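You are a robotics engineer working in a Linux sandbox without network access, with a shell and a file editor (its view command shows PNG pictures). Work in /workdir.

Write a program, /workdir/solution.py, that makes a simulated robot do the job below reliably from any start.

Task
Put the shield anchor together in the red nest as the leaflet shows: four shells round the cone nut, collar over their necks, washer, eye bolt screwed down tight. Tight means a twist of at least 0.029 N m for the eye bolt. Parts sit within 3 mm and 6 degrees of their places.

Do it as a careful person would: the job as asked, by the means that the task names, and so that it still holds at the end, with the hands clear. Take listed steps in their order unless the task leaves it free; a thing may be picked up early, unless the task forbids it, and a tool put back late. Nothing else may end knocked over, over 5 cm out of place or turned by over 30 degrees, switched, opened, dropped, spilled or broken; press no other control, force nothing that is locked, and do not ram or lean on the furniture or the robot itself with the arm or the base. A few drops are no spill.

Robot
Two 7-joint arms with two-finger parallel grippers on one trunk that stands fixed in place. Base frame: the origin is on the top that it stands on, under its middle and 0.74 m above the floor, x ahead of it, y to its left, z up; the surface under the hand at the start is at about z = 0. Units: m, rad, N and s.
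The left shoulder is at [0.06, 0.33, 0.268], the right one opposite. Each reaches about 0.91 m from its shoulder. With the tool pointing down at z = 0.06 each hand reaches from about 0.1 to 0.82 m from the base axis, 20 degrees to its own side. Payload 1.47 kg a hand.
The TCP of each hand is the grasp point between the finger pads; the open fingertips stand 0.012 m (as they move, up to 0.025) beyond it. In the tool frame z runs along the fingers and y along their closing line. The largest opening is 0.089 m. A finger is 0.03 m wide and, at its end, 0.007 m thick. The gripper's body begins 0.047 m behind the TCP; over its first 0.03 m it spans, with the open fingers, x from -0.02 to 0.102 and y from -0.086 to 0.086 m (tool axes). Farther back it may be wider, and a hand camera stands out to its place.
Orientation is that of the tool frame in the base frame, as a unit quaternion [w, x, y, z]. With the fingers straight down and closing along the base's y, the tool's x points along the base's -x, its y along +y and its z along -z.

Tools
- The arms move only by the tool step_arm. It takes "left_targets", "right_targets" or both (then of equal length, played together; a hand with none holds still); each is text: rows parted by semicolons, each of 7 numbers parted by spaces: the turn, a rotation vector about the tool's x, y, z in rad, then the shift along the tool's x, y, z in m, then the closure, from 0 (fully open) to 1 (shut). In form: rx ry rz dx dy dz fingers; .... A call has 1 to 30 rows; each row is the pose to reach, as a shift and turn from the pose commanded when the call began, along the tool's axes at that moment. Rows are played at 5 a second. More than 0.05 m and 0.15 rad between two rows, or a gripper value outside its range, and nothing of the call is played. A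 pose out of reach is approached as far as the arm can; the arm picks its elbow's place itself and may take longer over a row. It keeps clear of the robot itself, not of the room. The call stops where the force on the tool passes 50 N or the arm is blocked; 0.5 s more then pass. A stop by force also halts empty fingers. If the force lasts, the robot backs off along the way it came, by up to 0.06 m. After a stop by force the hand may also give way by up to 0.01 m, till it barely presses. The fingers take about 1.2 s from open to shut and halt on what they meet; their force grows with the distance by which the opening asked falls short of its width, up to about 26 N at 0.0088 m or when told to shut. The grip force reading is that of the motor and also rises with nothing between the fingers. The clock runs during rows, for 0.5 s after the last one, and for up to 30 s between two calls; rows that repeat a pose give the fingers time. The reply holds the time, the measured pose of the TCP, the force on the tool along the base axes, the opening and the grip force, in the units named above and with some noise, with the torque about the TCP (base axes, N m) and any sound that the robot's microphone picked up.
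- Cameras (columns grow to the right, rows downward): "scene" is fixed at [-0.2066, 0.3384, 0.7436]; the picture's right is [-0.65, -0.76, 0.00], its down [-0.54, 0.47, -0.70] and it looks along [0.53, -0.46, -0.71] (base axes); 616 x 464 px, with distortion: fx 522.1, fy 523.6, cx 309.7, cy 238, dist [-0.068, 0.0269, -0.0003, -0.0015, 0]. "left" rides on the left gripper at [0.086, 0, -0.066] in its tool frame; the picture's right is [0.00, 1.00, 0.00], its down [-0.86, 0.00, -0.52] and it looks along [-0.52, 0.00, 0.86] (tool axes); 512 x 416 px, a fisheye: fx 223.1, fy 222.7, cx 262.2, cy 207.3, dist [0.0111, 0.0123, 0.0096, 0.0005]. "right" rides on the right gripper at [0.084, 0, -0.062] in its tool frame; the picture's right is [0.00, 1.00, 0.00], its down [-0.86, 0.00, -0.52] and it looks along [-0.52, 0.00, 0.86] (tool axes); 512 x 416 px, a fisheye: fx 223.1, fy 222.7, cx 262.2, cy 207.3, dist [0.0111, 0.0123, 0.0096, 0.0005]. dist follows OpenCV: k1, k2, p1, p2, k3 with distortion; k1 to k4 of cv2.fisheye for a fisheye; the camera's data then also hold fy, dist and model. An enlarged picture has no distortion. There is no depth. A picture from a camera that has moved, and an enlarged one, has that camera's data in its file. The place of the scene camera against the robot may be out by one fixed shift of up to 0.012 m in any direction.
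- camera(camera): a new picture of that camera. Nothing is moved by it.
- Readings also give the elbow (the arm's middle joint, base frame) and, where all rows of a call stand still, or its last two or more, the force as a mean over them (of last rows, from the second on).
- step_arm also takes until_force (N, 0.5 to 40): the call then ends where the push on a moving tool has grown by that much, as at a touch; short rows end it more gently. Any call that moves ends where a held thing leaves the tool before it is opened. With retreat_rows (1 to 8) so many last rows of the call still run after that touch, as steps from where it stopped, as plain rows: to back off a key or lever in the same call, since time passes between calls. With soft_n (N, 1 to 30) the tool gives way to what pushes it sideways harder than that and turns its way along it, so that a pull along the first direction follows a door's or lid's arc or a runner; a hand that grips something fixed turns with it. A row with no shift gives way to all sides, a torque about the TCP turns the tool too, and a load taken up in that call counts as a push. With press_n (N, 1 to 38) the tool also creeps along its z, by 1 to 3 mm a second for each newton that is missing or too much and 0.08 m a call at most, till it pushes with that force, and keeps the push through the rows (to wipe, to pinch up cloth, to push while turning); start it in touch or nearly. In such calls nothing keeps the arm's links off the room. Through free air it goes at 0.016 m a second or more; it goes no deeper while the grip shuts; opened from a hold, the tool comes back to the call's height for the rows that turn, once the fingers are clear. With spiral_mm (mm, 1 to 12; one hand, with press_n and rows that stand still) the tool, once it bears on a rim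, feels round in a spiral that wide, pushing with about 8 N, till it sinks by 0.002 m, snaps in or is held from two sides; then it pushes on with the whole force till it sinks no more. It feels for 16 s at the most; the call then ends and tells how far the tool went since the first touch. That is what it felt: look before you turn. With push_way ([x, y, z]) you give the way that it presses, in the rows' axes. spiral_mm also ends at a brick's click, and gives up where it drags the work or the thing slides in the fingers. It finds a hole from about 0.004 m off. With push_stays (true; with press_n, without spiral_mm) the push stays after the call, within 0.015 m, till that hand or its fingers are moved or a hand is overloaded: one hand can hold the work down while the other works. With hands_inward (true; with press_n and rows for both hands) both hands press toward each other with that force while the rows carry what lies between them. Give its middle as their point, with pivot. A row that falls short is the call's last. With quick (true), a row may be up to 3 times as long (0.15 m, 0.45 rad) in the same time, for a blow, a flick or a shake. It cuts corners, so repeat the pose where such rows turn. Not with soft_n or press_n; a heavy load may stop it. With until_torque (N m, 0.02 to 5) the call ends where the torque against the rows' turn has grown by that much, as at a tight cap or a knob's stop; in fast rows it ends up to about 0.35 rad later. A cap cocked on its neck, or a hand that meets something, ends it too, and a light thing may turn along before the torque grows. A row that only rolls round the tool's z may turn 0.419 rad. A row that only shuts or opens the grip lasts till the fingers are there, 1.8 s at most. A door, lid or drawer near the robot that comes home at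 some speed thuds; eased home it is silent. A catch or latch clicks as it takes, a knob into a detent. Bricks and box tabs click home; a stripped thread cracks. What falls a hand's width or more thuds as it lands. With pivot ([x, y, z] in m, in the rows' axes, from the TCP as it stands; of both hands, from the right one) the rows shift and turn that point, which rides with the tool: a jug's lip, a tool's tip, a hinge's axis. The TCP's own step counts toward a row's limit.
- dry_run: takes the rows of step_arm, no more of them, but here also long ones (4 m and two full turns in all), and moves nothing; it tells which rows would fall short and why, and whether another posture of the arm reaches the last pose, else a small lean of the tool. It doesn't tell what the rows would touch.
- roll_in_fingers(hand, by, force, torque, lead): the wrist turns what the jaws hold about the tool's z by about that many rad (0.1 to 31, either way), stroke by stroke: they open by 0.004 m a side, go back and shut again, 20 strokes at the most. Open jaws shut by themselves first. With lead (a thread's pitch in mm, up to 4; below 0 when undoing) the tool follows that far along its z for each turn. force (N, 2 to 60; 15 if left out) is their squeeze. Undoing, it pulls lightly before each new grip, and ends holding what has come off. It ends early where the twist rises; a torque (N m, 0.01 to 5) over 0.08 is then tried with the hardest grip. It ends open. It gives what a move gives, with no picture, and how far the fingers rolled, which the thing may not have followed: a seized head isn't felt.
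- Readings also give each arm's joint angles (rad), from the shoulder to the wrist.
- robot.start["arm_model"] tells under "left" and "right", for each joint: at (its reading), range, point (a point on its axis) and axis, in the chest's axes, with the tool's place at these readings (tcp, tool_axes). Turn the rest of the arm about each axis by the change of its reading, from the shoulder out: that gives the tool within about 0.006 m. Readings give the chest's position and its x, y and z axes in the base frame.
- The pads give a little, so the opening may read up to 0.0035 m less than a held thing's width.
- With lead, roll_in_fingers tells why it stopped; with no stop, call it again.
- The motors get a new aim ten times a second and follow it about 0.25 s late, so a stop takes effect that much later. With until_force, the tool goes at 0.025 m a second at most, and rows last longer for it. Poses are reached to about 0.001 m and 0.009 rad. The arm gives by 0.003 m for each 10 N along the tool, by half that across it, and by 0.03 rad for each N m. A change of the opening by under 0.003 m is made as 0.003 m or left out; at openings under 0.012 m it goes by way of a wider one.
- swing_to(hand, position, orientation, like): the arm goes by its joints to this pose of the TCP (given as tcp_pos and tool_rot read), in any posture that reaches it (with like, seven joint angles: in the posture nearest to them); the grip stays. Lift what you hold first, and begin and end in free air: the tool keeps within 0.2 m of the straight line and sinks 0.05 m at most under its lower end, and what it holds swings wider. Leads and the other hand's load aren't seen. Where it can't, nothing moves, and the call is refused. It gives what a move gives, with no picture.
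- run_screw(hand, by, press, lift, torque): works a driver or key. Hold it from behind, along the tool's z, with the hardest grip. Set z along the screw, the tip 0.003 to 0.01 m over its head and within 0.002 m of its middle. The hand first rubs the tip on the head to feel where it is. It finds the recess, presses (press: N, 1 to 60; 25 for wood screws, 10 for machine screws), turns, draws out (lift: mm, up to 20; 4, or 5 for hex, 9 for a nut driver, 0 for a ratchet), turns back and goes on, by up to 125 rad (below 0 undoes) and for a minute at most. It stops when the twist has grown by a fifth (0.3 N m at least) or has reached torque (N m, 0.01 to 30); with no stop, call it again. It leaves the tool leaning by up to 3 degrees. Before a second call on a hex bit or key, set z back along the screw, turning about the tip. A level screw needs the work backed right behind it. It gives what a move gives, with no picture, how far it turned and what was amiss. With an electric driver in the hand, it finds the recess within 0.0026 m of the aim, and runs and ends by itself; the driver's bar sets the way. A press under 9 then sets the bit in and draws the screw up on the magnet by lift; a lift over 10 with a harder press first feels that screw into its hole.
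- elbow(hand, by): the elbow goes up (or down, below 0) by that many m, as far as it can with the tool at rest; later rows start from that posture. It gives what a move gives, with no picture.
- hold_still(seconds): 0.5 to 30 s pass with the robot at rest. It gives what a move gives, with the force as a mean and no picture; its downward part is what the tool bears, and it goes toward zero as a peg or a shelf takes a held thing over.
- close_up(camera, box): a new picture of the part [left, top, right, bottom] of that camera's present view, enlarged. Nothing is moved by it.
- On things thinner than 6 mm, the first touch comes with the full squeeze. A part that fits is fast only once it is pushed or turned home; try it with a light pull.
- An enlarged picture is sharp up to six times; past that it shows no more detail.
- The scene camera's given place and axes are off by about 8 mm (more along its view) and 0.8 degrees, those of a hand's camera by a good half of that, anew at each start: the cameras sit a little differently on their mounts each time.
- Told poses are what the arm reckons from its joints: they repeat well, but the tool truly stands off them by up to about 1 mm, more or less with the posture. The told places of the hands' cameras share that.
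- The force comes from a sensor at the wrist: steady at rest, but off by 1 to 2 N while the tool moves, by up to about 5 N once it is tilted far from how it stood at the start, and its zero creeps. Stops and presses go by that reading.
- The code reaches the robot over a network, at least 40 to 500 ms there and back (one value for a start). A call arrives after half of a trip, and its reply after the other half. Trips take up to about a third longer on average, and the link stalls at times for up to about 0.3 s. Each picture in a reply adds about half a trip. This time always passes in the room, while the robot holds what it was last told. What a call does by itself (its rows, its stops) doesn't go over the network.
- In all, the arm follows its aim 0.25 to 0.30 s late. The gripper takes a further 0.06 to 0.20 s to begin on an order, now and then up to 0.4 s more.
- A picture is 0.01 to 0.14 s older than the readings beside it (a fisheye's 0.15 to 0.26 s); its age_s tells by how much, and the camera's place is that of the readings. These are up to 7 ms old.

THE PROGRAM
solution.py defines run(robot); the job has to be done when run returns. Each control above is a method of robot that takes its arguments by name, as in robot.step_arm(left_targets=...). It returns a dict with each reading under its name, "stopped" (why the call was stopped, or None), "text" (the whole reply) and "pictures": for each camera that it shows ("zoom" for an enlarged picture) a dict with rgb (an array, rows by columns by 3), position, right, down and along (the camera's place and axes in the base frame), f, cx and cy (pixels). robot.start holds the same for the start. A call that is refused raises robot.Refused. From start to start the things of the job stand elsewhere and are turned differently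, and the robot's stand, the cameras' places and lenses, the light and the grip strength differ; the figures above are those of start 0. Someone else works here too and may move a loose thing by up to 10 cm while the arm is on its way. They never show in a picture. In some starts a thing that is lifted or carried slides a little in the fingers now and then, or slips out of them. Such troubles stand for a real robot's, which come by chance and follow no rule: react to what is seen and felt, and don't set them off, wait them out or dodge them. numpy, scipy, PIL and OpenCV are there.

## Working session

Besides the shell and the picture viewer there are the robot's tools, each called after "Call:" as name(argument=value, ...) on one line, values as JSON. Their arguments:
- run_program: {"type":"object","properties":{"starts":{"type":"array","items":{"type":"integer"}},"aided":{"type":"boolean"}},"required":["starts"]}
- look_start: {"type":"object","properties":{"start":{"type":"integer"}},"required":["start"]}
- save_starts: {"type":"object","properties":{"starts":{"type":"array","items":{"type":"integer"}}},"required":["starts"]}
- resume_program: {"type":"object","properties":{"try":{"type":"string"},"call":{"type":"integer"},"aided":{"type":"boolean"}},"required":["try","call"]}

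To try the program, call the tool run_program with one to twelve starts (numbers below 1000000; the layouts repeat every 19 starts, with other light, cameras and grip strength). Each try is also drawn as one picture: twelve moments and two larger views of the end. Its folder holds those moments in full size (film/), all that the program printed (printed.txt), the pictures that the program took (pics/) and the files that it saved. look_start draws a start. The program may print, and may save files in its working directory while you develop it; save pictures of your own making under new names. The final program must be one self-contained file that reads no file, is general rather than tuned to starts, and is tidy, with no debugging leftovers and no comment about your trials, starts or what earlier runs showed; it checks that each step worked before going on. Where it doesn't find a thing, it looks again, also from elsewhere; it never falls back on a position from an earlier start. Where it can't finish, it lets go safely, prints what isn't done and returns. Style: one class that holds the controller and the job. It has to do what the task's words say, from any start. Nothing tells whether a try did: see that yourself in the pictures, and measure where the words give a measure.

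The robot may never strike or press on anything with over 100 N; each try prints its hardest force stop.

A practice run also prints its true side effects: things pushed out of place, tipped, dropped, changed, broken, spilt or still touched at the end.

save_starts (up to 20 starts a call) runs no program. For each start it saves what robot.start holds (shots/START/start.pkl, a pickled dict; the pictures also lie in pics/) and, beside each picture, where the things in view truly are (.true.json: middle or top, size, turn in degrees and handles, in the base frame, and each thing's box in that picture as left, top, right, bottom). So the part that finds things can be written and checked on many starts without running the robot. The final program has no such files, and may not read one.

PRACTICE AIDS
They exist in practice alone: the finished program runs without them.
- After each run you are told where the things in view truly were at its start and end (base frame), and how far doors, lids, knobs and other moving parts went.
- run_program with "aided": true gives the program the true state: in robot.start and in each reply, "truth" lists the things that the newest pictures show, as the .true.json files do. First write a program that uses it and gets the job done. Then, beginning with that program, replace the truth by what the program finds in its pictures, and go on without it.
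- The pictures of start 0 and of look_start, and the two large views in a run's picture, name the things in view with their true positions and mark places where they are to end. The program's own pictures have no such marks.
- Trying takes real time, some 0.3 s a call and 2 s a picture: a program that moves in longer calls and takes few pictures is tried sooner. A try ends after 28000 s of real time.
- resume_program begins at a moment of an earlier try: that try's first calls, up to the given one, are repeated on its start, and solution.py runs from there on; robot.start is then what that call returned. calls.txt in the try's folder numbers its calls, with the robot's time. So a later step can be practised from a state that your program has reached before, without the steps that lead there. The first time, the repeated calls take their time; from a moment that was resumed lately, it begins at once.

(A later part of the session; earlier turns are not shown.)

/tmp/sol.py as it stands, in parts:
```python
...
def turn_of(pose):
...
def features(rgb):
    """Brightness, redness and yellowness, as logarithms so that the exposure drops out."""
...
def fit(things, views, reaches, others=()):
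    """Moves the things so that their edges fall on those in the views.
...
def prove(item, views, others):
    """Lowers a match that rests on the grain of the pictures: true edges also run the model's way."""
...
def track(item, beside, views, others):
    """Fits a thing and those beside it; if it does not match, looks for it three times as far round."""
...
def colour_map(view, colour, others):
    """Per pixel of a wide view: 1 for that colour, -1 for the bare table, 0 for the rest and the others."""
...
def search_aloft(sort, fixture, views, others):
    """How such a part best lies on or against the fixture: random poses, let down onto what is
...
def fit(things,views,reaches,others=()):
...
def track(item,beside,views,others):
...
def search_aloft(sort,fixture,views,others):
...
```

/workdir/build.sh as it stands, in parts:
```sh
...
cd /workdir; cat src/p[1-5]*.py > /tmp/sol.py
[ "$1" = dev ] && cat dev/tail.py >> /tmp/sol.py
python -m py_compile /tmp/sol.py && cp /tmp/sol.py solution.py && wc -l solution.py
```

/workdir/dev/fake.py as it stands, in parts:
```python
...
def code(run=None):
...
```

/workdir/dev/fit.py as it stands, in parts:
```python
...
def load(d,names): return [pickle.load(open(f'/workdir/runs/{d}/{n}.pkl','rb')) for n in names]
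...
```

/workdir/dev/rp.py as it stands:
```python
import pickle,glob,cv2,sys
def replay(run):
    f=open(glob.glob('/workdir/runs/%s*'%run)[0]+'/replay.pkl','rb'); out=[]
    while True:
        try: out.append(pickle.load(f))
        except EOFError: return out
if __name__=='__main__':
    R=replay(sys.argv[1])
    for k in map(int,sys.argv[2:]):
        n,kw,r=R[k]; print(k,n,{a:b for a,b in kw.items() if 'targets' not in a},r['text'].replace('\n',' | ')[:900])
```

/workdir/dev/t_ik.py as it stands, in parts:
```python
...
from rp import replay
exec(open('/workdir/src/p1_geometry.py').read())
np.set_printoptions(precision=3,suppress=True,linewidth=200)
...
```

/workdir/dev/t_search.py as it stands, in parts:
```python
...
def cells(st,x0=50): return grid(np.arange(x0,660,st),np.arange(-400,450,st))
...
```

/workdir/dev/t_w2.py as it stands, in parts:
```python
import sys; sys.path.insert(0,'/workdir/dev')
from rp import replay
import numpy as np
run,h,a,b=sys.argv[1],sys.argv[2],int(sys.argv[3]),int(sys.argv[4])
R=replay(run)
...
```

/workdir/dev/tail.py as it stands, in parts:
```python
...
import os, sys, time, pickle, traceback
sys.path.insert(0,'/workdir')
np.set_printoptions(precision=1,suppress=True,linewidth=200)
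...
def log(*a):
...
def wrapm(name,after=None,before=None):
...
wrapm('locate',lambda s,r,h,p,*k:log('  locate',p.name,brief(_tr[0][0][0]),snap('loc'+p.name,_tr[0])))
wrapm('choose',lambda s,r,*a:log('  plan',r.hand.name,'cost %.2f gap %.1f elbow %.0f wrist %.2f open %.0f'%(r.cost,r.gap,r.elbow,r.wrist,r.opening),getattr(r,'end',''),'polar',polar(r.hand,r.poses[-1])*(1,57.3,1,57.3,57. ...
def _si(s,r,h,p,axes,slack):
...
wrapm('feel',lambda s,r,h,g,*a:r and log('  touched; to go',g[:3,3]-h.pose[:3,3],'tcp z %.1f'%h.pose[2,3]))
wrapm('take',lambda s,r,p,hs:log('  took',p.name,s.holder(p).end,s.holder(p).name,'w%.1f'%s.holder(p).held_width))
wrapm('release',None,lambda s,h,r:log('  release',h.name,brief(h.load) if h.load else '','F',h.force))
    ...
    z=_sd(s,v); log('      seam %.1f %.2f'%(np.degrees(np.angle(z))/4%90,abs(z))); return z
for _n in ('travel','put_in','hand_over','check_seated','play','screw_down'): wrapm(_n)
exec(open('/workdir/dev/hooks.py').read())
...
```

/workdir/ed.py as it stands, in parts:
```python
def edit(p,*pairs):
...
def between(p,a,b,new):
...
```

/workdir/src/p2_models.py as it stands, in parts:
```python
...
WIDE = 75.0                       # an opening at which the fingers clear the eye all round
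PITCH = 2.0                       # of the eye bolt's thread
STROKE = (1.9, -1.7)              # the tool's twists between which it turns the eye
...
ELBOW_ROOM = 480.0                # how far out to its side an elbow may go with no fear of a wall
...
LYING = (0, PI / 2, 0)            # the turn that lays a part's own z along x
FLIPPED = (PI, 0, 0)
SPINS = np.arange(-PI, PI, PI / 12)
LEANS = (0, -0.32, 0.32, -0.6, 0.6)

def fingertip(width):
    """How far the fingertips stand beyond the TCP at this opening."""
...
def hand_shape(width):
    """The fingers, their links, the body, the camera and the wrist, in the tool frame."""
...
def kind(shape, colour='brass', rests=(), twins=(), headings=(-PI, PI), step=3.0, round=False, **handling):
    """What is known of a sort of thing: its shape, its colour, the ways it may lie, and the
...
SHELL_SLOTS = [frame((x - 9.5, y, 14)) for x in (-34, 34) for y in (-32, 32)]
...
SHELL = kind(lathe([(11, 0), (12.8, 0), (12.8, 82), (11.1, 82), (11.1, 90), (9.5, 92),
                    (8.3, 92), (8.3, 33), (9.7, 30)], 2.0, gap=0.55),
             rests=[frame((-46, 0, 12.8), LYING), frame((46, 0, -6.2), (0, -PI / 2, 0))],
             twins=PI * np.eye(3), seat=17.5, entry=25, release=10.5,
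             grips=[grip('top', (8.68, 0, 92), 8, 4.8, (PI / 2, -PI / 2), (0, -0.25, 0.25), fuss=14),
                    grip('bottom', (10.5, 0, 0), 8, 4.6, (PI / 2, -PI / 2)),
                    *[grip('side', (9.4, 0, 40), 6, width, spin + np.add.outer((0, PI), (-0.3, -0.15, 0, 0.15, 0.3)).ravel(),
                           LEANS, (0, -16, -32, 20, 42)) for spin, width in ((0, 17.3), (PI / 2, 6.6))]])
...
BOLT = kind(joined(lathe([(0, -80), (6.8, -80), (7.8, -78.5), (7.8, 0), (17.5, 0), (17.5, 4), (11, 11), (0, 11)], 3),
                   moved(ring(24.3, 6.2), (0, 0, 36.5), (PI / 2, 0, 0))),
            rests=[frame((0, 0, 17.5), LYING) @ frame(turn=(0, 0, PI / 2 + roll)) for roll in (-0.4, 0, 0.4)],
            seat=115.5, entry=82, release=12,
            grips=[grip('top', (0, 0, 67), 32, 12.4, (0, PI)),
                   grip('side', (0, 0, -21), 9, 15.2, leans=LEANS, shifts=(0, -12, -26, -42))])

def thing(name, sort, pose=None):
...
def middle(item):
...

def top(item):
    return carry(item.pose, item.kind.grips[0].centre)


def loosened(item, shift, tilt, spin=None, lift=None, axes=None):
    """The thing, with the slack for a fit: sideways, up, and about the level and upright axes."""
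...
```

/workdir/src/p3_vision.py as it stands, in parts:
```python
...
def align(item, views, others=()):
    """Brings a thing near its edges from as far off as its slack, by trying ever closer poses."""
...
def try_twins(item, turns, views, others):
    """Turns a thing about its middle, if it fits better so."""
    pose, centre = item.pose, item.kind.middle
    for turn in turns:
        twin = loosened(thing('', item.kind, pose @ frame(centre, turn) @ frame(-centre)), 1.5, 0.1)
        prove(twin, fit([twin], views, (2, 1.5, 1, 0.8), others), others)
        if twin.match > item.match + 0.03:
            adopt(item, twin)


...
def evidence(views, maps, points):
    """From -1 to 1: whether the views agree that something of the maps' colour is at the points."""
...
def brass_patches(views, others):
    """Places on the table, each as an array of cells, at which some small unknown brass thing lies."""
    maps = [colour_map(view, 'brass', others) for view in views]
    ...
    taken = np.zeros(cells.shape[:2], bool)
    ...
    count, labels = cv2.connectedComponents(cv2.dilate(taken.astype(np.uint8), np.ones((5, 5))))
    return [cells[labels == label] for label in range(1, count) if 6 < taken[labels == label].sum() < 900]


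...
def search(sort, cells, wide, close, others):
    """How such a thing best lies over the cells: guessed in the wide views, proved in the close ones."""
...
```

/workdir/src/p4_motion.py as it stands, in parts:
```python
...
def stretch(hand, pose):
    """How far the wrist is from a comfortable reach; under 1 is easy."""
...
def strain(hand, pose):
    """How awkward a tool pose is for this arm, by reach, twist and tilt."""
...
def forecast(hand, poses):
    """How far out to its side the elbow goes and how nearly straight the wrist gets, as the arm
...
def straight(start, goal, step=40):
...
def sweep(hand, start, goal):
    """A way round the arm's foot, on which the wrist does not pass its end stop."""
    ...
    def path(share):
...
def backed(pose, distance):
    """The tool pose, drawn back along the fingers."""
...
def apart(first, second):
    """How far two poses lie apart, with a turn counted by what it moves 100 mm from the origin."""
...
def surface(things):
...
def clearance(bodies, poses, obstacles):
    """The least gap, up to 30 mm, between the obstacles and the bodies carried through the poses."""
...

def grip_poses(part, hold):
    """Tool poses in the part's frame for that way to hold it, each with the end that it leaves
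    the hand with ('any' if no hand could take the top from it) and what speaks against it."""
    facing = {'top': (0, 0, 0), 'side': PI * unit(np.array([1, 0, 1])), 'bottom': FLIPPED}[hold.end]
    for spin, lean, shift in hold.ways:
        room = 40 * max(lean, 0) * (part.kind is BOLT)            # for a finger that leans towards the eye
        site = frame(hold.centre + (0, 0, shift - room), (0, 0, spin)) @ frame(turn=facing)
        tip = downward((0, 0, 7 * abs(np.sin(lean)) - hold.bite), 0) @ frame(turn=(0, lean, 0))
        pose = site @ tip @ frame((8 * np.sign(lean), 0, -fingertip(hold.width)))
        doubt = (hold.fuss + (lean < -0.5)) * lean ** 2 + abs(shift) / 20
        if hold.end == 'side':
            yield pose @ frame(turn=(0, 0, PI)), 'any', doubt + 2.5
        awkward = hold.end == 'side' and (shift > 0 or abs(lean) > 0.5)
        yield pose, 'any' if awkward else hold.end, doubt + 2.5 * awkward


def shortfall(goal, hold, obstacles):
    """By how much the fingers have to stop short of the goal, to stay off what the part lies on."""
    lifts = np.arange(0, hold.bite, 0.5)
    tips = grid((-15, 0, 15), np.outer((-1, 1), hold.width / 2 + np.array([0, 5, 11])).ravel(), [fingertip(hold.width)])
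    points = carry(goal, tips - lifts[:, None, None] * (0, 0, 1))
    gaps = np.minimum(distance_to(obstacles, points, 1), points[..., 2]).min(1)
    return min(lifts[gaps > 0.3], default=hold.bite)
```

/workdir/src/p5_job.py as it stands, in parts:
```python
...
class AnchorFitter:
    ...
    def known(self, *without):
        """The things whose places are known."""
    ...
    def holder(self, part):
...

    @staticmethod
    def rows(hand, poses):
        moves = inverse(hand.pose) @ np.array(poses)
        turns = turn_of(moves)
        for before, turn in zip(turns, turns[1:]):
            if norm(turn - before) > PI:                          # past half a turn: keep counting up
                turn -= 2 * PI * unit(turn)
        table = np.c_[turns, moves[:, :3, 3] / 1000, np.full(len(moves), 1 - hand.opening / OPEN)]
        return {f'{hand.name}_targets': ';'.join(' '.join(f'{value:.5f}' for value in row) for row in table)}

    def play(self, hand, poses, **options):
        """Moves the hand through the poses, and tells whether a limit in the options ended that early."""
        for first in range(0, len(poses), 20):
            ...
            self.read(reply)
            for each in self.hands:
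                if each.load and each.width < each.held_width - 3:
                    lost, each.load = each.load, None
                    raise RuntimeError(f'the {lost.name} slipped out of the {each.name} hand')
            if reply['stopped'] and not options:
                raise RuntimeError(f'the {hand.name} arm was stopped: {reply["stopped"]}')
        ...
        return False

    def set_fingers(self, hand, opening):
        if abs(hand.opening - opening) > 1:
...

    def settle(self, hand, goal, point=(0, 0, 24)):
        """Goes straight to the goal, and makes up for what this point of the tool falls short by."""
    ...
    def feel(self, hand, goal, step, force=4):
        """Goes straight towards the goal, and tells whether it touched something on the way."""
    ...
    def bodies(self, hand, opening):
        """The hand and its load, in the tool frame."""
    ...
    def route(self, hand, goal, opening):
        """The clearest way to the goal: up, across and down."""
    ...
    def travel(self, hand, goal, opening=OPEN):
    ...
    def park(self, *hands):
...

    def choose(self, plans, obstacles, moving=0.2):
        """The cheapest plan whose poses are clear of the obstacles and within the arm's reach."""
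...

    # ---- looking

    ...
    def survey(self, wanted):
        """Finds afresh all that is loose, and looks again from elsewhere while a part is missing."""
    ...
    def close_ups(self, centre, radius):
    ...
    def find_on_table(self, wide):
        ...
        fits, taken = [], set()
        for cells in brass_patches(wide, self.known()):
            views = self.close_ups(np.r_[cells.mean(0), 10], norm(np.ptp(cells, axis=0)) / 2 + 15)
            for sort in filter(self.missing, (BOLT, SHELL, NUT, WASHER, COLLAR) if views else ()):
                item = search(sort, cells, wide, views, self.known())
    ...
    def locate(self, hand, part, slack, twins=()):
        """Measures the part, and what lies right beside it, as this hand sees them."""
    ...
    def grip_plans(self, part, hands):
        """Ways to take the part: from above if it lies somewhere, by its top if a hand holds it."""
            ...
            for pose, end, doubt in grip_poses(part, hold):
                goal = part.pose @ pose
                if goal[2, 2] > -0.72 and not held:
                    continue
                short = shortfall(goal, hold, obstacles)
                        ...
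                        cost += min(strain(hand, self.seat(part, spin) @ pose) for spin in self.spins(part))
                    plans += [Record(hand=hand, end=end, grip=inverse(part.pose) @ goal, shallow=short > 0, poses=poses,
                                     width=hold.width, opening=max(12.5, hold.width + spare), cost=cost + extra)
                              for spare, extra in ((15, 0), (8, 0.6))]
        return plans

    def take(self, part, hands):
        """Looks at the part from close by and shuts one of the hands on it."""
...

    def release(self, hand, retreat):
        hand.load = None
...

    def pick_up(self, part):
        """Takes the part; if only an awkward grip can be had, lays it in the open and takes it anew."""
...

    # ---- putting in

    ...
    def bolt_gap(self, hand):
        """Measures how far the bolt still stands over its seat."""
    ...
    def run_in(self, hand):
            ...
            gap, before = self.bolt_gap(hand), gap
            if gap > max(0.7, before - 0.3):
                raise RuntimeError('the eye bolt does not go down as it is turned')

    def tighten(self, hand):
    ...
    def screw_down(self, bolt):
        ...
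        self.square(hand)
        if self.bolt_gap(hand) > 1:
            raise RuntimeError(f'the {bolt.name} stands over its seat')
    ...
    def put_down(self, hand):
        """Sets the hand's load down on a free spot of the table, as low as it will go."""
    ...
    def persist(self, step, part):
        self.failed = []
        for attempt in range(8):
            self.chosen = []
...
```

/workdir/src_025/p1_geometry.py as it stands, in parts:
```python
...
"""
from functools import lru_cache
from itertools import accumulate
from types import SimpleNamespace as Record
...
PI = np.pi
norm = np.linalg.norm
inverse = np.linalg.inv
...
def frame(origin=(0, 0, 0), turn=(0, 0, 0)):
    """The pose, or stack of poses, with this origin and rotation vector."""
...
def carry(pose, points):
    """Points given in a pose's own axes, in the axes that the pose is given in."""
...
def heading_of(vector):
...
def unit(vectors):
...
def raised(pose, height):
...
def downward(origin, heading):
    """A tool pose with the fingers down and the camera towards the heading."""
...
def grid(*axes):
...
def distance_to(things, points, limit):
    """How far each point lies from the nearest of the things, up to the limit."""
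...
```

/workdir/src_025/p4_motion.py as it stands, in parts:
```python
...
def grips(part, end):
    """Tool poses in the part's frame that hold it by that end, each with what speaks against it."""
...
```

```bash
cd /workdir && cp -r src src_026 && cat > /tmp/e1.py <<'E'
import sys; sys.path.insert(0,'/workdir')
from ed import *
edit('src/p1_geometry.py', 'from functools import lru_cache\n', 'import re\nfrom functools import lru_cache\n')
edit('src/p2_models.py',
 'LEANS = (0, -0.32, 0.32, -0.6, 0.6)', 'ROLLS = np.outer(SPINS[::2], (0, 0, 1))\nLEANS = (0, -0.16, 0.16, -0.32, 0.32, -0.6, 0.6)',
 "rests=[frame((-46, 0, 12.8), LYING), frame((46, 0, -6.2), (0, -PI / 2, 0))],",
 "rests=[frame((-46, 0, 12.8), LYING), frame((46, 0, -6.2), (0, -PI / 2, 0)), frame()],",
 "rests=[frame((0, 0, 17.5), LYING) @ frame(turn=(0, 0, PI / 2 + roll)) for roll in (-0.4, 0, 0.4)],",
 "rests=[*[frame((0, 0, 17.5), LYING) @ frame(turn=(0, 0, PI / 2 + roll)) for roll in (-0.4, 0, 0.4)],\n                   frame((0, 0, 80))],",
 "shifts=(0, -12, -26, -42))", "shifts=(0, -12, -24, -36))",
 "(-0.3, -0.15, 0, 0.15, 0.3)).ravel()", "(-0.4, -0.2, 0, 0.2, 0.4)).ravel()",
 "def top(item):", '''def turned(pose, sort, turn):
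    """The pose of such a thing after a turn about its middle, given in its own axes."""
    return pose @ frame(sort.middle, turn) @ frame(-sort.middle)


def top(item):''')
edit('src/p3_vision.py',
 '''    pose, centre = item.pose, item.kind.middle
    for turn in turns:
        twin = loosened(thing('', item.kind, pose @ frame(centre, turn) @ frame(-centre)), 1.5, 0.1)
''', '''    for pose in [turned(item.pose, item.kind, turn) for turn in turns]:
        twin = loosened(thing('', item.kind, pose), 1.5, 0.1)
        align(twin, views, others)
''',
 '''"""Places on the table, each as an array of cells, at which some small unknown brass thing lies."""''',
 '''"""Places on the table, each as an array of cells and a height, at which some small unknown brass thing is."""''',
 '''    return [cells[labels == label] for label in range(1, count) if 6 < taken[labels == label].sum() < 900]
''', '''    for label in range(1, count):
        if 6 < taken[labels == label].sum() < 900:
            patch = cells[labels == label]
            yield patch, 140 if evidence(views, maps, np.insert(patch, 2, 70, 1)).max() > 0.55 else 20
''')
between('src/p4_motion.py', 'def grip_poses(part, hold):', 'def shortfall(', '''def grip_poses(part, hold):
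    """Tool poses in the part's frame for that way to hold it, each with the end that it leaves
    the hand with ('any' if no hand could take the top from it) and what speaks against it."""
    facing = {'top': (0, 0, 0), 'side': PI * unit(np.array([1, 0, 1])), 'bottom': FLIPPED}[hold.end]
    for spin, lean, shift in hold.ways:
        room = 40 * max(lean, 0) * (part.kind is BOLT)            # for a finger that leans towards the eye
        site = frame(hold.centre + (0, 0, shift - room), (0, 0, spin)) @ frame(turn=facing)
        tip = downward((0, 0, -hold.bite), 0) @ frame(turn=(0, lean, 0))
        pose = site @ tip @ frame((8 * np.sign(lean), 0, -fingertip(hold.width)))
        awkward = hold.end == 'side' and (shift > 0 or abs(lean) > 0.5)
        end = 'any' if awkward else hold.end
        doubt = (hold.fuss + (lean < -0.5)) * lean ** 2 + 0.05 * (lean != 0) + abs(shift) / 20 + 2.5 * awkward
        yield pose, end, doubt
        if hold.end == 'side':
            yield pose @ frame(turn=(0, 0, PI)), end, doubt + 1.2


def top_grips(part):
    """A few of the tool poses for taking the part by its top."""
    return [pose for pose, _, _ in grip_poses(part, part.kind.grips[0])][::1 + 12 * part.kind.round]


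def passable(part, grip, width):
    """Whether a hand that holds the part so leaves the other room to take it by the top."""
    giver = Record(shape=hand_shape(round(width)), pose=grip)
    taker = Record(shape=hand_shape(round(part.kind.grips[0].width + 15)), pose=frame())
    return any(clearance([taker], [backed(pose, 45), pose], [giver]) > 6 for pose in top_grips(part))


def plumbed(goal, width):
    """The tool pose, set upright about the fingertips if it is nearly so."""
    if goal[2, 2] > -np.cos(0.13):
        return goal
    return backed(downward(carry(goal, (0, 0, fingertip(width))), heading_of(goal[:, 0])), fingertip(width))


''')
P='src/p5_job.py'
edit(P,
 '''            for each in self.hands:
                if each.load and each.width < each.held_width - 3:
                    lost, each.load = each.load, None
                    raise RuntimeError(f'the {lost.name} slipped out of the {each.name} hand')
''', '''            for each in self.hands:
                self.check_load(each)
''',
 '''    def set_fingers(self, hand, opening):''', '''    @staticmethod
    def check_load(hand):
        """If the fingers have closed further, the load is gone, or is a shell that has rolled up on its edge."""
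        part = hand.load
        if part and hand.width < hand.held_width - PAD_GIVE:
            if part.kind is not SHELL or hand.width < 3:
                hand.load = None
                raise RuntimeError(f'the {part.name} slipped out of the {hand.name} hand')
            hand.held_width, hand.hold = hand.width, raised(turned(hand.hold, SHELL, (0, 0, PI / 2)), -5)
            part.pose = hand.pose @ hand.hold

    def set_fingers(self, hand, opening):''')
edit('src/p2_models.py', "PITCH = 2.0 ", "PAD_GIVE = 4.0                    # by how much the opening may read less than what is held\nPITCH = 2.0 ")
between(P, '    def choose(self, plans', '    # ---- looking', '''    def best(self, plans, obstacles, moving=0.2):
        """The cheapest plan whose poses are clear of the obstacles and within the arm's reach, if there is one."""
        for plan in plans:
            plan.doubts = self.doubts(plan, obstacles)
            plan.cost += moving * min(1, apart(plan.hand.pose, plan.poses[0]) / 40)
            plan.cost += sum(0.5 * max(0, 1 - apart(tried.poses[-1], plan.poses[-1]) / 60)
                             for tried in self.failed if tried.hand is plan.hand)
        refusals = 0
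        while plans and refusals < 10:
            plan = min(plans, key=lambda plan: plan.cost)
            if plan.cost > 12:
                break
            doubt = next(plan.doubts, None)
            if doubt is None:
                self.chosen.append(plan)
                return plan
            plan.cost += doubt
            if doubt == np.inf:
                refusals += 1
                for other in plans:
                    if other.hand is plan.hand:
                        other.cost += 1 / max(apart(other.poses[-1], plan.poses[-1]) / 20, 0.01) ** 2
        return None

    def choose(self, plans, obstacles):
        plan = self.best(plans, obstacles)
        if plan is None:
            raise RuntimeError('no hand has a clear way there')
        return plan

    def doubts(self, plan, obstacles):
        """The further costs of a plan, one by one, so that the slow checks are spent on good plans only."""
        hand = plan.hand
        plan.gap = clearance(self.bodies(hand, plan.opening), plan.poses, obstacles)
        yield 5 / max(plan.gap + 0.3, 0.01) - 0.15
        plan.elbow, plan.wrist = forecast(hand, sweep(hand, hand.pose, plan.poses[0]) + plan.poses)
        yield np.clip((plan.elbow - ELBOW_ROOM) / 13, 0, 3) ** 2 + np.clip((0.5 - plan.wrist) / 0.2, 0, 2) ** 2
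        if getattr(plan, 'end', None) == 'side' and not passable(plan.part, plan.grip, plan.width):
            plan.end = 'any'
            yield 2.5
        yield self.rehearse(plan)

    def rehearse(self, plan):
        """What speaks against the plan after a dry run: only while it leaves a tight spot may the arm fall short."""
        way = self.route(plan.hand, plan.poses[0], plan.opening)
        if way is None:
            return np.inf
        way = way[:-1][::len(way) // 14 + 1] + [plan.poses[0], plan.poses[-1]]
        short = re.search(r'fall short: row ([\\d, ]+)', self.robot.dry_run(**self.rows(plan.hand, way))['text'])
        rows = [int(row) for row in short[1].split(',')] if short else [0]
        return 0.2 * rows[-1] if rows[-1] <= min(len(rows), len(way) // 2 - 1) else np.inf

''')
edit(P,
 '''        for cells in brass_patches(wide, self.known()):
            views = self.close_ups(np.r_[cells.mean(0), 10], norm(np.ptp(cells, axis=0)) / 2 + 15)
''', '''        for cells, height in brass_patches(wide, self.known()):
            views = self.close_ups(np.r_[cells.mean(0), height / 2], max(norm(np.ptp(cells, axis=0)), height) / 2 + 15)
''',
 '''                goal = part.pose @ pose
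                if goal[2, 2] > -0.72 and not held:
''', '''                goal = part.pose @ pose if held else plumbed(part.pose @ pose, hold.width)
                if goal[2, 2] > -0.72 and not held:
''',
 '''                    plans += [Record(hand=hand, end=end, grip=inverse(part.pose) @ goal, shallow=short > 0, poses=poses,
                                     width=hold.width, opening=max(12.5, hold.width + spare), cost=cost + extra)
''', '''                    plans += [Record(hand=hand, part=part, end=end, grip=inverse(part.pose) @ goal, shallow=short > 0,
                                     width=hold.width, opening=max(12.5, hold.width + spare), poses=poses, cost=cost + extra)
''')
between(P, '    def take(self, part, hands):', '    def release(', '''    def approach(self, part, hands):
        """Brings a hand over the part and looks at it from there, until the best grip stays the same."""
        giver, plan = self.holder(part), None
        twins = part.kind.twins if part.kind is not SHELL or abs(part.pose[2, 2]) < 0.7 else ()
        twins = ROLLS if giver and part.kind is SHELL else twins
        self.park(*hands)
        for _ in range(4):
            earlier, obstacles = plan, self.known(part) + [giver] * bool(giver)
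            plan = self.best(self.grip_plans(part, hands), obstacles, 1 if earlier else 0.2)
            if plan is None or earlier and earlier.hand is plan.hand and apart(plan.hand.pose, plan.poses[0]) < 25:
                break
            if not giver:
                self.park(plan.hand.other)
            self.travel(plan.hand, plan.poses[0], plan.opening)
            self.locate(plan.hand, part, 3, () if earlier else twins)
        return plan

    def take(self, plan):
        """Shuts the hand on the part, and lifts it or has the other hand let go."""
        hand, part, giver = plan.hand, plan.part, self.holder(plan.part)
        self.set_fingers(hand, plan.opening)
        self.settle(hand, plan.poses[0])
        if self.feel(hand, backed(plan.poses[-1], 10), 5) or self.feel(hand, plan.poses[-1], 2.5):
            raise RuntimeError(f'the fingers met something on the way to the {part.name}')
        self.locate(hand, part, 1.5)
        goal = part.pose @ plan.grip
        goal[:3, :3] = plan.poses[-1][:3, :3]
        self.settle(hand, backed(goal, 2))
        if self.feel(hand, backed(goal, -2 * plan.shallow), 1):
            self.settle(hand, backed(hand.pose, 0.2 + abs(fingertip(plan.width) - fingertip(plan.opening))))
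        self.set_fingers(hand, 0)
        if not (3 if part.kind is SHELL else plan.width - PAD_GIVE) < hand.width < plan.width + 2.5:
            self.set_fingers(hand, plan.opening)
            raise RuntimeError(f'the fingers did not shut on the {part.name}')
        if giver:
            self.release(giver, 110)
        hand.load, hand.end, hand.held_width, hand.hold = part, plan.end, plan.width, inverse(plan.grip)
        part.seated = False
        if not giver:
            if self.feel(hand, backed(hand.pose, 35), 5, 15):
                hand.load = None
                raise RuntimeError(f'the {part.name} is caught on something')
            self.play(hand, straight(hand.pose, plan.poses[0], 25))

''')
between(P, '    def pick_up(self, part):', '    # ---- putting in', '''    def drag_out(self, part):
        """Sets the shut fingertips on a part that no grip can get at, and draws it towards the open."""
        plans, obstacles, spot = [], self.known(part), middle(part) + (0, 0, 3)
        for way in SPINS[::2]:
            shifts = frame(np.outer((0, 10, 25, 40), (np.cos(way), np.sin(way), 0)))
            gaps = distance_to(obstacles, carry(shifts, surface([part]) + (0, 0, 1)), 25).min(1)
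            for heading, tilt in grid(SPINS[::2], (-0.3, 0, 0.3)) if gaps.min() > gaps[0] - 1 else ():
                pose = backed(downward(spot, heading) @ frame(turn=(tilt, 0, 0)), fingertip(0))
                plans += [Record(hand=hand, opening=0, poses=[backed(pose, 120), backed(pose, 50), *shifts @ pose], shift=shifts[-1],
                                 cost=strain(hand, pose) + tilt ** 2 + (25 - gaps[1:].mean()) / 5) for hand in self.hands]
        self.park(*self.hands)
        plan = self.choose(plans, obstacles)
        self.travel(plan.hand, plan.poses[0])
        self.locate(plan.hand, part, 3)
        hand, touch = plan.hand, frame(middle(part) - spot) @ plan.poses[2]
        self.set_fingers(hand, 0)
        self.settle(hand, backed(touch, 50))
        if self.feel(hand, backed(touch, 20), 5) or self.feel(hand, backed(touch, -2), 2):
            self.play(hand, [hand.pose] * 3 + straight(hand.pose, plan.shift @ hand.pose, 3), press_n=5)
        self.play(hand, straight(hand.pose, backed(hand.pose, 100), 20))

    def pick_up(self, part):
        """Takes the part; if only an awkward grip or none can be had, gets it into the open first."""
        for _ in range(4):
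            if part.pose is None:
                self.survey(part)
            plan = self.approach(part, self.hands)
            if plan is None:
                self.drag_out(part)
            else:
                self.take(plan)
                if plan.end != 'any':
                    return
                self.put_down(plan.hand)
            part.pose = None
        raise RuntimeError(f'the {part.name} gives no good grip')

    def hand_over(self, part):
        """One hand holds the part out level across the table, and the other takes it by the top."""
        giver, plans, tops = self.holder(part), [], top_grips(part)
        level = frame(turn=(0, -PI / 2, 0)) @ downward((0, 0, 0), PI * (giver.hold[0, 2] < -0.5))
        self.park(giver.other)
        for x, y, z, heading in grid((270, 320, 370), (-50, 10, 70, 130), (200, 250, 300), (1.45, 1.7, 1.95)):
            spot = np.array([x, y * giver.side, z])
            pose = frame(spot, (0, 0, -giver.side * heading)) @ level
            taking = min(stretch(giver.other, pose @ giver.hold @ each) for each in tops)
            over_nest = max(0, 1 - norm(spot[:2] - self.nest.pose[:2, 3]) / 100)
            plans.append(Record(hand=giver, opening=0, poses=[pose, backed(pose, 110)],
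                                cost=3 * stretch(giver, pose) + taking + over_nest + z / 300))
        self.travel(giver, self.choose(plans, self.known(part)).poses[0])
        plan = self.approach(part, [giver.other])
        if plan is None:
            raise RuntimeError(f'the {giver.other.name} hand cannot get at the top of the {part.name}')
        self.take(plan)
        self.park(giver)

''')
edit(P,
 '''            if gap > max(0.7, before - 0.3):
                raise RuntimeError('the eye bolt does not go down as it is turned')
''', '''            if gap > before - 0.3:
                break
        if gap > PITCH:
            raise RuntimeError('the eye bolt does not go down as it is turned')
''',
 "if self.bolt_gap(hand) > 1:", "if self.bolt_gap(hand) > PITCH:",
 "for attempt in range(8):", "for attempt in range(11):")
edit('dev/tail.py',
 "wrapm('choose',lambda s,r,*a:log(", "wrapm('best',lambda s,r,*a:log('  NO PLAN') if r is None else log(",
 "wrapm('take',lambda s,r,p,hs:log('  took',p.name,s.holder(p).end,s.holder(p).name,'w%.1f'%s.holder(p).held_width))",
 "wrapm('take',lambda s,r,p:log('  took',p.part.name,p.end,p.hand.name,'FLIPPED'*int(p.hand.hold[0,2]<-.5),'w%.1f'%p.hand.width))\nwrapm('drag_out',None,lambda s,p:log('DRAG',p.name))",
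 "for _n in ('travel',", "for _n in ('choose','travel',")
E
python /tmp/e1.py && ./build.sh dev; cat /tmp/c1.txt /tmp/c2.txt; python - <<'E'
import pickle,glob
s=pickle.load(open(glob.glob('/workdir/shots/*/start.pkl')[0],'rb')); print(s['arm_model']['left']['range'])
E
```

```text
1737 solution.py
[[-3.05433, 3.05433], [-2.02458, 2.05949], [-3.05433, 3.05433], [-0.05236, 3.15905], [-3.05433, 3.05433], [-1.65806, 3.10669], [-3.05433, 3.05433]]
```

```bash
cd /workdir && sleep 560; cat /tmp/c1.txt /tmp/c2.txt; ls -la cases
```

```text
Trying again, since the shell 3 slipped out of the left hand.
Trying again, since the fingers met something on the way to the shell 4.
Trying again, since no hand has a clear way there.
Trying again, since the shell 4 is not to be seen.
Trying again, since no hand has a clear way there.
026_start2 stopped at 570 of 570
Trying again, since the cone nut slipped out of the right hand.
Trying again, since the shell 1 slipped out of the left hand.
Trying again, since the shell 2 slipped out of the left hand.
Trying again, since the shell 3 slipped out of the left hand.
Trying again, since the fingers did not shut on the shell 3.
026_start16 stopped at 560 of 560
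Trying again, since the shell 1 slipped out of the left hand.
Trying again, since the shell 2 slipped out of the left hand.
Trying again, since the fingers did not shut on the shell 2.
Trying again, since no hand has a clear way there.
Trying again, since no hand has a clear way there.
026_start5 stopped at 520 of 520
total 455012
drwxr-xr-x  2 agent agent     4096 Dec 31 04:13 .
drwxr-xr-x 14 agent agent     4096 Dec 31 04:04 ..
-rw-r--r--  1 agent agent 63284338 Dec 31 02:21 025_start13.pkl
-rw-r--r--  1 agent agent 69997292 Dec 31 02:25 025_start3.pkl
-rw-r--r--  1 agent agent 96755005 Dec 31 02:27 025_start4.pkl
-rw-r--r--  1 agent agent 36425677 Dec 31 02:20 025_start9.pkl
-rw-r--r--  1 agent agent 34288639 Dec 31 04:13 a026_start16.pkl
-rw-r--r--  1 agent agent 52679389 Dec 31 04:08 a026_start2.pkl
-rw-r--r--  1 agent agent  7098758 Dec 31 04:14 a026_start3.pkl
-rw-r--r--  1 agent agent 52167354 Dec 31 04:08 a026_start5.pkl
-rw-r--r--  1 agent agent 53186788 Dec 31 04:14 a026_start7.pkl
```

```bash
cd /workdir && cat > dev/t_aloft.py <<'E'
from fake import *
G=code(); globals().update({k:v for k,v in G.items() if not k.startswith('__')})
def view(v):
    lens=dict(v['lens'],rgb=cv2.imdecode(v['lens']['rgb'],1))
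    return Record(image=features(lens['rgb']),lens=lens,drift=v['drift'],fields={},blind=False,camera=v['camera'],hands=[Record(shape=hand_shape(w),pose=p) for w,p in v['hands']])
def acases(run):
    f=open('/workdir/cases/a%s.pkl'%run,'rb')
    while True:
        try: c=pickle.load(f)
        except EOFError: return
        T=[]
        for p in c['things']:
            t=thing(p['name'],G[p['kind']],p['pose']); t.match=p['match']; t.seated=p['seated']; T.append(t)
        yield c['k'],T,[view(v) for v in c['wide']],[[view(v) for v in n] for n in c['near']]
def brief(t):
    z=t.pose[:3,2]; return 'mid%s z%s m%.2f'%(middle(t).round(),z.round(2),t.match)
if __name__=='__main__':
  for run in sys.argv[1:]:
    for k,T,wide,near in acases(run):
        parts=T[8:]; fx=T[5:8]
        p=next((p for p in parts if p.pose is None),None)
        if p is None: continue
        others=[t for t in T if t.pose is not None]
        maps=[colour_map(v,'brass',others) for v in wide]
        for f,views in zip(fx,near):
            if len(views)<2: continue
            r=search_aloft(p.kind,f,views,others)
            body=carry(r.pose,r.kind.body)
            if r.match>.42: print(run,k,p.name,f.name,brief(r),'col %.2f'%evidence(wide,maps,body).mean(),'in %.2f'%(distance_to(others,body,0)<-1).mean(),'low %.1f'%surface([r])[:,2].min(),flush=True)
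E
cd dev; timeout 570 python t_aloft.py 026_start2 026_start5; cat /tmp/c1.txt /tmp/c2.txt | grep stopped
```

```text
026_start2 220 shell 4 bolt holder mid[ 519. -180.   15.] z[ 0.01 -1.   -0.01] m0.50 col 0.00 in 0.00 low 6.7
026_start2 220 shell 4 shell holder mid[350. 179.  61.] z[-0.01  0.01 -1.  ] m0.53 col 0.31 in 0.00 low 14.7
026_start2 367 shell 4 shell holder mid[350. 182.  60.] z[-0.    0.04 -1.  ] m0.57 col 0.53 in 0.00 low 13.9
026_start2 411 shell 4 shell holder mid[350. 183.  61.] z[-0.01  0.    1.  ] m0.74 col 0.60 in 0.00 low 14.7
026_start2 446 shell 4 shell holder mid[351. 183.  61.] z[-0.  0.  1.] m0.77 col 0.68 in 0.00 low 14.5
026_start2 483 shell 4 bolt holder mid[515. -56.  31.] z[ 0.21  0.9  -0.37] m0.48 col 0.00 in 0.00 low 7.4
026_start2 483 shell 4 shell holder mid[350. 183.  61.] z[-0.01  0.    1.  ] m0.72 col 0.51 in 0.00 low 15.0
026_start2 527 shell 4 bolt holder mid[ 520. -179.   14.] z[ 0.03  1.   -0.05] m0.51 col 0.00 in 0.00 low 5.2
026_start2 527 shell 4 shell holder mid[351. 183.  59.] z[-0.01  0.03 -1.  ] m0.67 col 0.52 in 0.00 low 12.6
026_start2 563 shell 4 nest mid[400. -35.   1.] z[-0.99 -0.11  0.03] m0.52 col 0.00 in 0.27 low -5.4
026_start2 563 shell 4 bolt holder mid[ 504. -161.   27.] z[-0.27  0.91  0.31] m0.51 col 0.00 in 0.00 low 6.8
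026_start2 563 shell 4 shell holder mid[351. 183.  61.] z[-0.01  0.    1.  ] m0.76 col 0.68 in 0.00 low 14.5
026_start5 286 shell 4 nest mid[282. 112.   2.] z[-1.   -0.04 -0.01] m0.45 col 0.07 in 0.12 low -4.1
026_start5 286 shell 4 shell holder mid[291. 113.   8.] z[-0.98  0.01 -0.18] m0.66 col 0.25 in 0.06 low -3.9
026_start5 393 shell 4 shell holder mid[434.  55.  82.] z[ 0.07 -0.   -1.  ] m0.55 col 0.48 in 0.00 low 35.9
026_start5 428 shell 4 nest mid[288. 114.  14.] z[-0.96  0.11 -0.27] m0.44 col -0.23 in 0.02 low -2.0
026_start5 465 shell 4 shell holder mid[433.  53.  81.] z[-0.07 -0.01  1.  ] m0.44 col 0.26 in 0.00 low 34.6
026_start5 512 shell 4 shell holder mid[434.  54.  82.] z[ 0.07  0.   -1.  ] m0.57 col 0.44 in 0.00 low 35.9
026_start2 stopped at 570 of 570
026_start16 stopped at 560 of 560
026_start3 stopped at 712 of 712
026_start5 stopped at 520 of 520
026_start7 stopped at 860 of 860
026_start9 stopped at 370 of 370
```

```bash
cd /workdir && grep -n "  shell [234] \|survey" runs/026_start5/log.txt | cut -c1-120 | head -50; cd dev; timeout 500 python t_aloft.py 026_start16 026_start7 026_start3 026_start9
```

```text
3:   12 #4 survey for cone nut
18:   56 #36    shell 2 [378.5  44.2  14. ] tilt(-0.2 -0.0 +1) hd-170 m0.79/0
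19:   56 #36    shell 3 [435.4 118.2  14.1] tilt(-0.2 -0.0 +1) hd-172 m0.79/0
20:   56 #36    shell 4 [445.8  55.8  14. ] tilt(-0.1 -0.3 +1) hd-170 m0.74/0
56:  228 #126 survey for shell 1
71:  281 #171    shell 2 [435.6 117.9  14.1] tilt(-0.1 0.1 +1) hd-173 m0.74/0
72:  281 #171    shell 3 [446.   55.5  14.1] tilt(-0.1 -0.2 +1) hd-170 m0.79/0
73:  281 #171    shell 4 [334.  123.1  -0.1] tilt(-83.3 -5.7 +0) hd-174 m0.52/0
100:  427 #239 survey for shell 2
121:  578 #321    shell 2 [489.4 144.2  14.6] tilt(12.9 -77.1 +0) hd-77 m0.86/0
122:  578 #321    shell 3 [338.1 111.8   7.8] tilt(-79.8 0.4 +0) hd180 m0.80/0
123:  578 #321    shell 4 [446.5  55.3  14.3] tilt(-1.4 0.3 +1) hd-171 m0.50/0
137:  632 #347 survey for shell 2
165:  859 #465    shell 2 [513.4 146.7  14.1] tilt(-2.9 -86.9 +0) hd-93 m0.80/0
166:  859 #465    shell 3 [338.1 114.9   8.8] tilt(-79.0 0.4 +0) hd180 m0.65/0
167:  859 #465    shell 4 None
174:  900 #468 survey for shell 2
194:  946 #512    shell 2 [513.2 147.   14. ] tilt(-2.8 -87.0 +0) hd-93 m0.78/0
195:  946 #512    shell 3 [248.2 115.8  -7.8] tilt(82.8 -1.2 +0) hd-1 m0.58/0
196:  946 #512    shell 4 [325.6 111.7  27.9] tilt(-79.1 0.5 +0) hd180 m0.58/0
203: 1017 #514 survey for shell 2
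223: 1064 #558    shell 2 [513.7 147.3  14.2] tilt(-2.9 -87.0 +0) hd-93 m0.79/0
224: 1064 #558    shell 3 [244.6 126.3   8.7] tilt(84.3 3.7 +0) hd4 m0.62/0
225: 1064 #558    shell 4 [501.8  66.1 -11.8] tilt(2.9 87.1 +0) hd87 m0.55/0
232: 1134 #560 survey for shell 2
252: 1180 #604    shell 2 [513.3 146.9  14. ] tilt(-2.9 -87.0 +0) hd-93 m0.78/0
253: 1180 #604    shell 3 [244.  115.4  -7.4] tilt(83.3 4.7 +0) hd5 m0.60/0
254: 1180 #604    shell 4 [338.4 107.2   7.6] tilt(-78.9 0.5 +0) hd180 m0.61/0
261: 1249 #606 survey for shell 2
282: 1295 #650    shell 2 [513.2 146.9  13.9] tilt(-2.8 -87.0 +0) hd-93 m0.79/0
283: 1295 #650    shell 3 [338.  107.5   7.7] tilt(-79.9 0.3 +0) hd180 m0.68/0
284: 1295 #650    shell 4 [254.5 125.5   9.7] tilt(83.2 5.5 +0) hd5 m0.56/0
291: 1364 #652 survey for shell 2
310: 1410 #696    shell 2 [513.3 147.   14.2] tilt(-2.8 -87.0 +0) hd-93 m0.79/0
311: 1410 #696    shell 3 [245.6 128.7   5.2] tilt(75.8 -3.2 +0) hd-3 m0.59/0
312: 1410 #696    shell 4 [327.8 112.1   6.9] tilt(-79.2 0.5 +0) hd180 m0.63/0
026_start7 675 washer bolt holder mid[272. -32.  15.] z[0.01 0.02 1.  ] m0.92 col 0.00 in 0.00 low 13.3
026_start7 738 washer bolt holder mid[273. -32.  15.] z[0.01 0.02 1.  ] m0.94 col 0.00 in 0.00 low 13.3
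026_start7 738 washer shell holder mid[428. 254.   4.] z[-0.41  0.9   0.13] m0.42 col -0.79 in 0.00 low -11.5
026_start7 802 washer bolt holder mid[284. -45.  15.] z[-0.01 -0.    1.  ] m0.90 col 0.00 in 0.00 low 13.9
026_start7 852 washer nest mid[342.  70.   6.] z[-1.   -0.    0.09] m0.55 col -0.16 in 0.00 low -9.4
026_start7 852 washer bolt holder mid[284. -45.  16.] z[-0.  0.  1.] m0.92 col 0.00 in 0.00 low 14.0
026_start3 513 washer bolt holder mid[ 271. -228.   23.] z[ 0.5  -0.05  0.86] m0.84 col 0.00 in 0.00 low 13.7
026_start3 638 eye bolt nest mid[311. -57.  72.] z[-0. -0.  1.] m0.55 col 0.60 in 0.00 low 1.6
026_start3 638 eye bolt bolt holder mid[312. -56.  71.] z[-0.  0.  1.] m0.52 col 0.41 in 0.00 low 0.5
026_start3 674 eye bolt nest mid[311. -57.  72.] z[-0. -0.  1.] m0.58 col 0.32 in 0.00 low 2.0
026_start3 674 eye bolt bolt holder mid[311. -56.  72.] z[-0.  0.  1.] m0.58 col 0.42 in 0.00 low 1.3
026_start3 711 eye bolt nest mid[311. -57.  72.] z[-0. -0.  1.] m0.57 col 0.76 in 0.00 low 1.8
026_start3 711 eye bolt bolt holder mid[312. -56.  71.] z[-0.  0.  1.] m0.48 col 0.52 in 0.00 low 0.8
```

```bash
cd /workdir/dev && cat > t_slot.py <<'E'
from t_aloft import *
for run in sys.argv[1:]:
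    for k,T,wide,near in acases(run):
        holder=T[7]; views=near[2][-2:]
        others=[t for t in T if t.pose is not None and not (t.kind is SHELL and not t.seated)]
        views=fit([loosened(holder,2,.002,.03,.2)],views,(3,2,1.5),[o for o in others if o is not holder])
        out=[]
        for pose in holder.pose@SHELL_SLOTS:
            f=loosened(thing('',SHELL,pose),1,.01,.05,.05); prove(f,fit([f],views,(2.5,1.5,1),others),others)
            g=loosened(thing('',SHELL,pose),.7,.015,.08,.05); track(g,[],views,others)
            d=inverse(pose)@g.pose
            out.append('%.2f/%.2f %s'%(f.match,g.match,np.degrees(turn_of(d)).round().astype(int) if g.match>.45 else ''))
        print(run,k,*out,sep=' | ',flush=True)
E
python t_slot.py 026_start5 026_start2 026_start16 026_start7; grep stopped /tmp/c?.txt
```

```text
026_start5 | 171 | 0.87/0.88 [ 0  0 -3] | 0.87/0.88 [0 0 0] | 0.22/0.38  | 0.84/0.84 [0 0 0]
026_start5 | 286 | 0.14/0.29  | 0.40/0.84 [ 1  4 -2] | 0.24/0.39  | 0.27/0.29 
026_start5 | 321 | 0.09/0.12  | 0.42/0.76 [ 0  4 -1] | 0.12/0.27  | 0.21/0.27 
026_start5 | 393 | 0.15/0.27  | 0.44/0.86 [ 2  4 -1] | 0.23/0.38  | 0.29/0.39 
026_start5 | 428 | 0.13/0.17  | 0.37/0.74 [ 1  3 -2] | 0.16/0.29  | 0.21/0.27 
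026_start5 | 465 | 0.18/0.38  | 0.40/0.80 [ 1  4 -1] | 0.12/0.35  | 0.07/0.38 
026_start5 | 512 | 0.14/0.25  | 0.43/0.82 [ 1  4 -1] | 0.22/0.38  | 0.27/0.29 
026_start2 | 220 | 0.11/0.34  | 0.61/0.61 [0 0 0] | 0.06/0.26  | 0.02/0.25 
026_start2 | 255 | 0.12/0.40  | 0.69/0.70 [0 0 1] | 0.14/0.41  | 0.21/0.46 [  2  -4 -27]
026_start2 | 367 | 0.13/0.34  | 0.37/0.58 [-6  0 38] | 0.06/0.26  | 0.01/0.24 
026_start2 | 411 | 0.12/0.33  | 0.37/0.60 [-4 -1 37] | 0.06/0.25  | 0.02/0.31 
026_start2 | 446 | 0.14/0.24  | 0.20/0.47 [-6  3  7] | 0.15/0.37  | 0.23/0.43 
026_start2 | 483 | 0.07/0.35  | 0.32/0.42  | 0.07/0.20  | 0.01/0.33 
026_start2 | 527 | 0.11/0.43  | 0.37/0.53 [-5  1 41] | 0.07/0.26  | 0.03/0.25 
026_start2 | 563 | 0.13/0.27  | 0.20/0.49 [-4  2 -3] | 0.13/0.38  | 0.23/0.50 [-3 -4 -1]
026_start16 | 111 | 0.68/0.68 [0 0 0] | 0.75/0.75 [0 0 0] | 0.86/0.83 [0 0 1] | 0.77/0.77 [0 0 0]
026_start16 | 248 | 0.66/0.67 [0 0 0] | 0.74/0.74 [0 0 1] | 0.08/0.18  | 0.80/0.79 [0 0 0]
026_start16 | 361 | 0.66/0.66 [ 0  0 -1] | 0.76/0.75 [0 0 0] | 0.07/0.16  | -0.01/0.25 
026_start16 | 478 | 0.11/0.37  | 0.20/0.51 [  2  -4 -31] | 0.07/0.18  | 0.01/0.25 
026_start16 | 552 | 0.14/0.32  | 0.22/0.51 [  3  -4 -31] | 0.08/0.19  | 0.00/0.22 
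026_start7 | 96 | 0.78/0.78 [ 0  0 -1] | 0.82/0.82 [0 0 2] | 0.85/0.88 [-1  1 -2] | 0.76/0.73 [0 0 1]
026_start7 | 284 | 0.77/0.78 [0 1 0] | 0.83/0.85 [0 0 2] | 0.13/0.30  | 0.15/0.42 
026_start7 | 392 | 0.10/0.17  | 0.12/0.17  | 0.11/0.27  | 0.15/0.41 
026_start7 | 544 | 0.11/0.13  | 0.07/0.18  | 0.15/0.29  | 0.19/0.48 [-1  3 44]
026_start7 | 675 | 0.09/0.18  | 0.05/0.18  | 0.11/0.19  | 0.21/0.40 
026_start7 | 738 | 0.10/0.17  | 0.05/0.24  | 0.10/0.25  | 0.18/0.42 
026_start7 | 802 | 0.12/0.13  | 0.06/0.23  | 0.07/0.18  | 0.19/0.41 
026_start7 | 852 | 0.10/0.11  | 0.09/0.26  | 0.14/0.17  | 0.13/0.39 
/tmp/c1.txt:026_start2 stopped at 570 of 570
/tmp/c1.txt:026_start16 stopped at 560 of 560
/tmp/c1.txt:026_start3 stopped at 712 of 712
/tmp/c1.txt:026_start14 stopped at 420 of 420
/tmp/c2.txt:026_start5 stopped at 520 of 520
/tmp/c2.txt:026_start7 stopped at 860 of 860
/tmp/c2.txt:026_start9 stopped at 370 of 370
/tmp/c2.txt:026_start13 stopped at 450 of 450
/tmp/c2.txt:026_start0 stopped at 300 of 300
```

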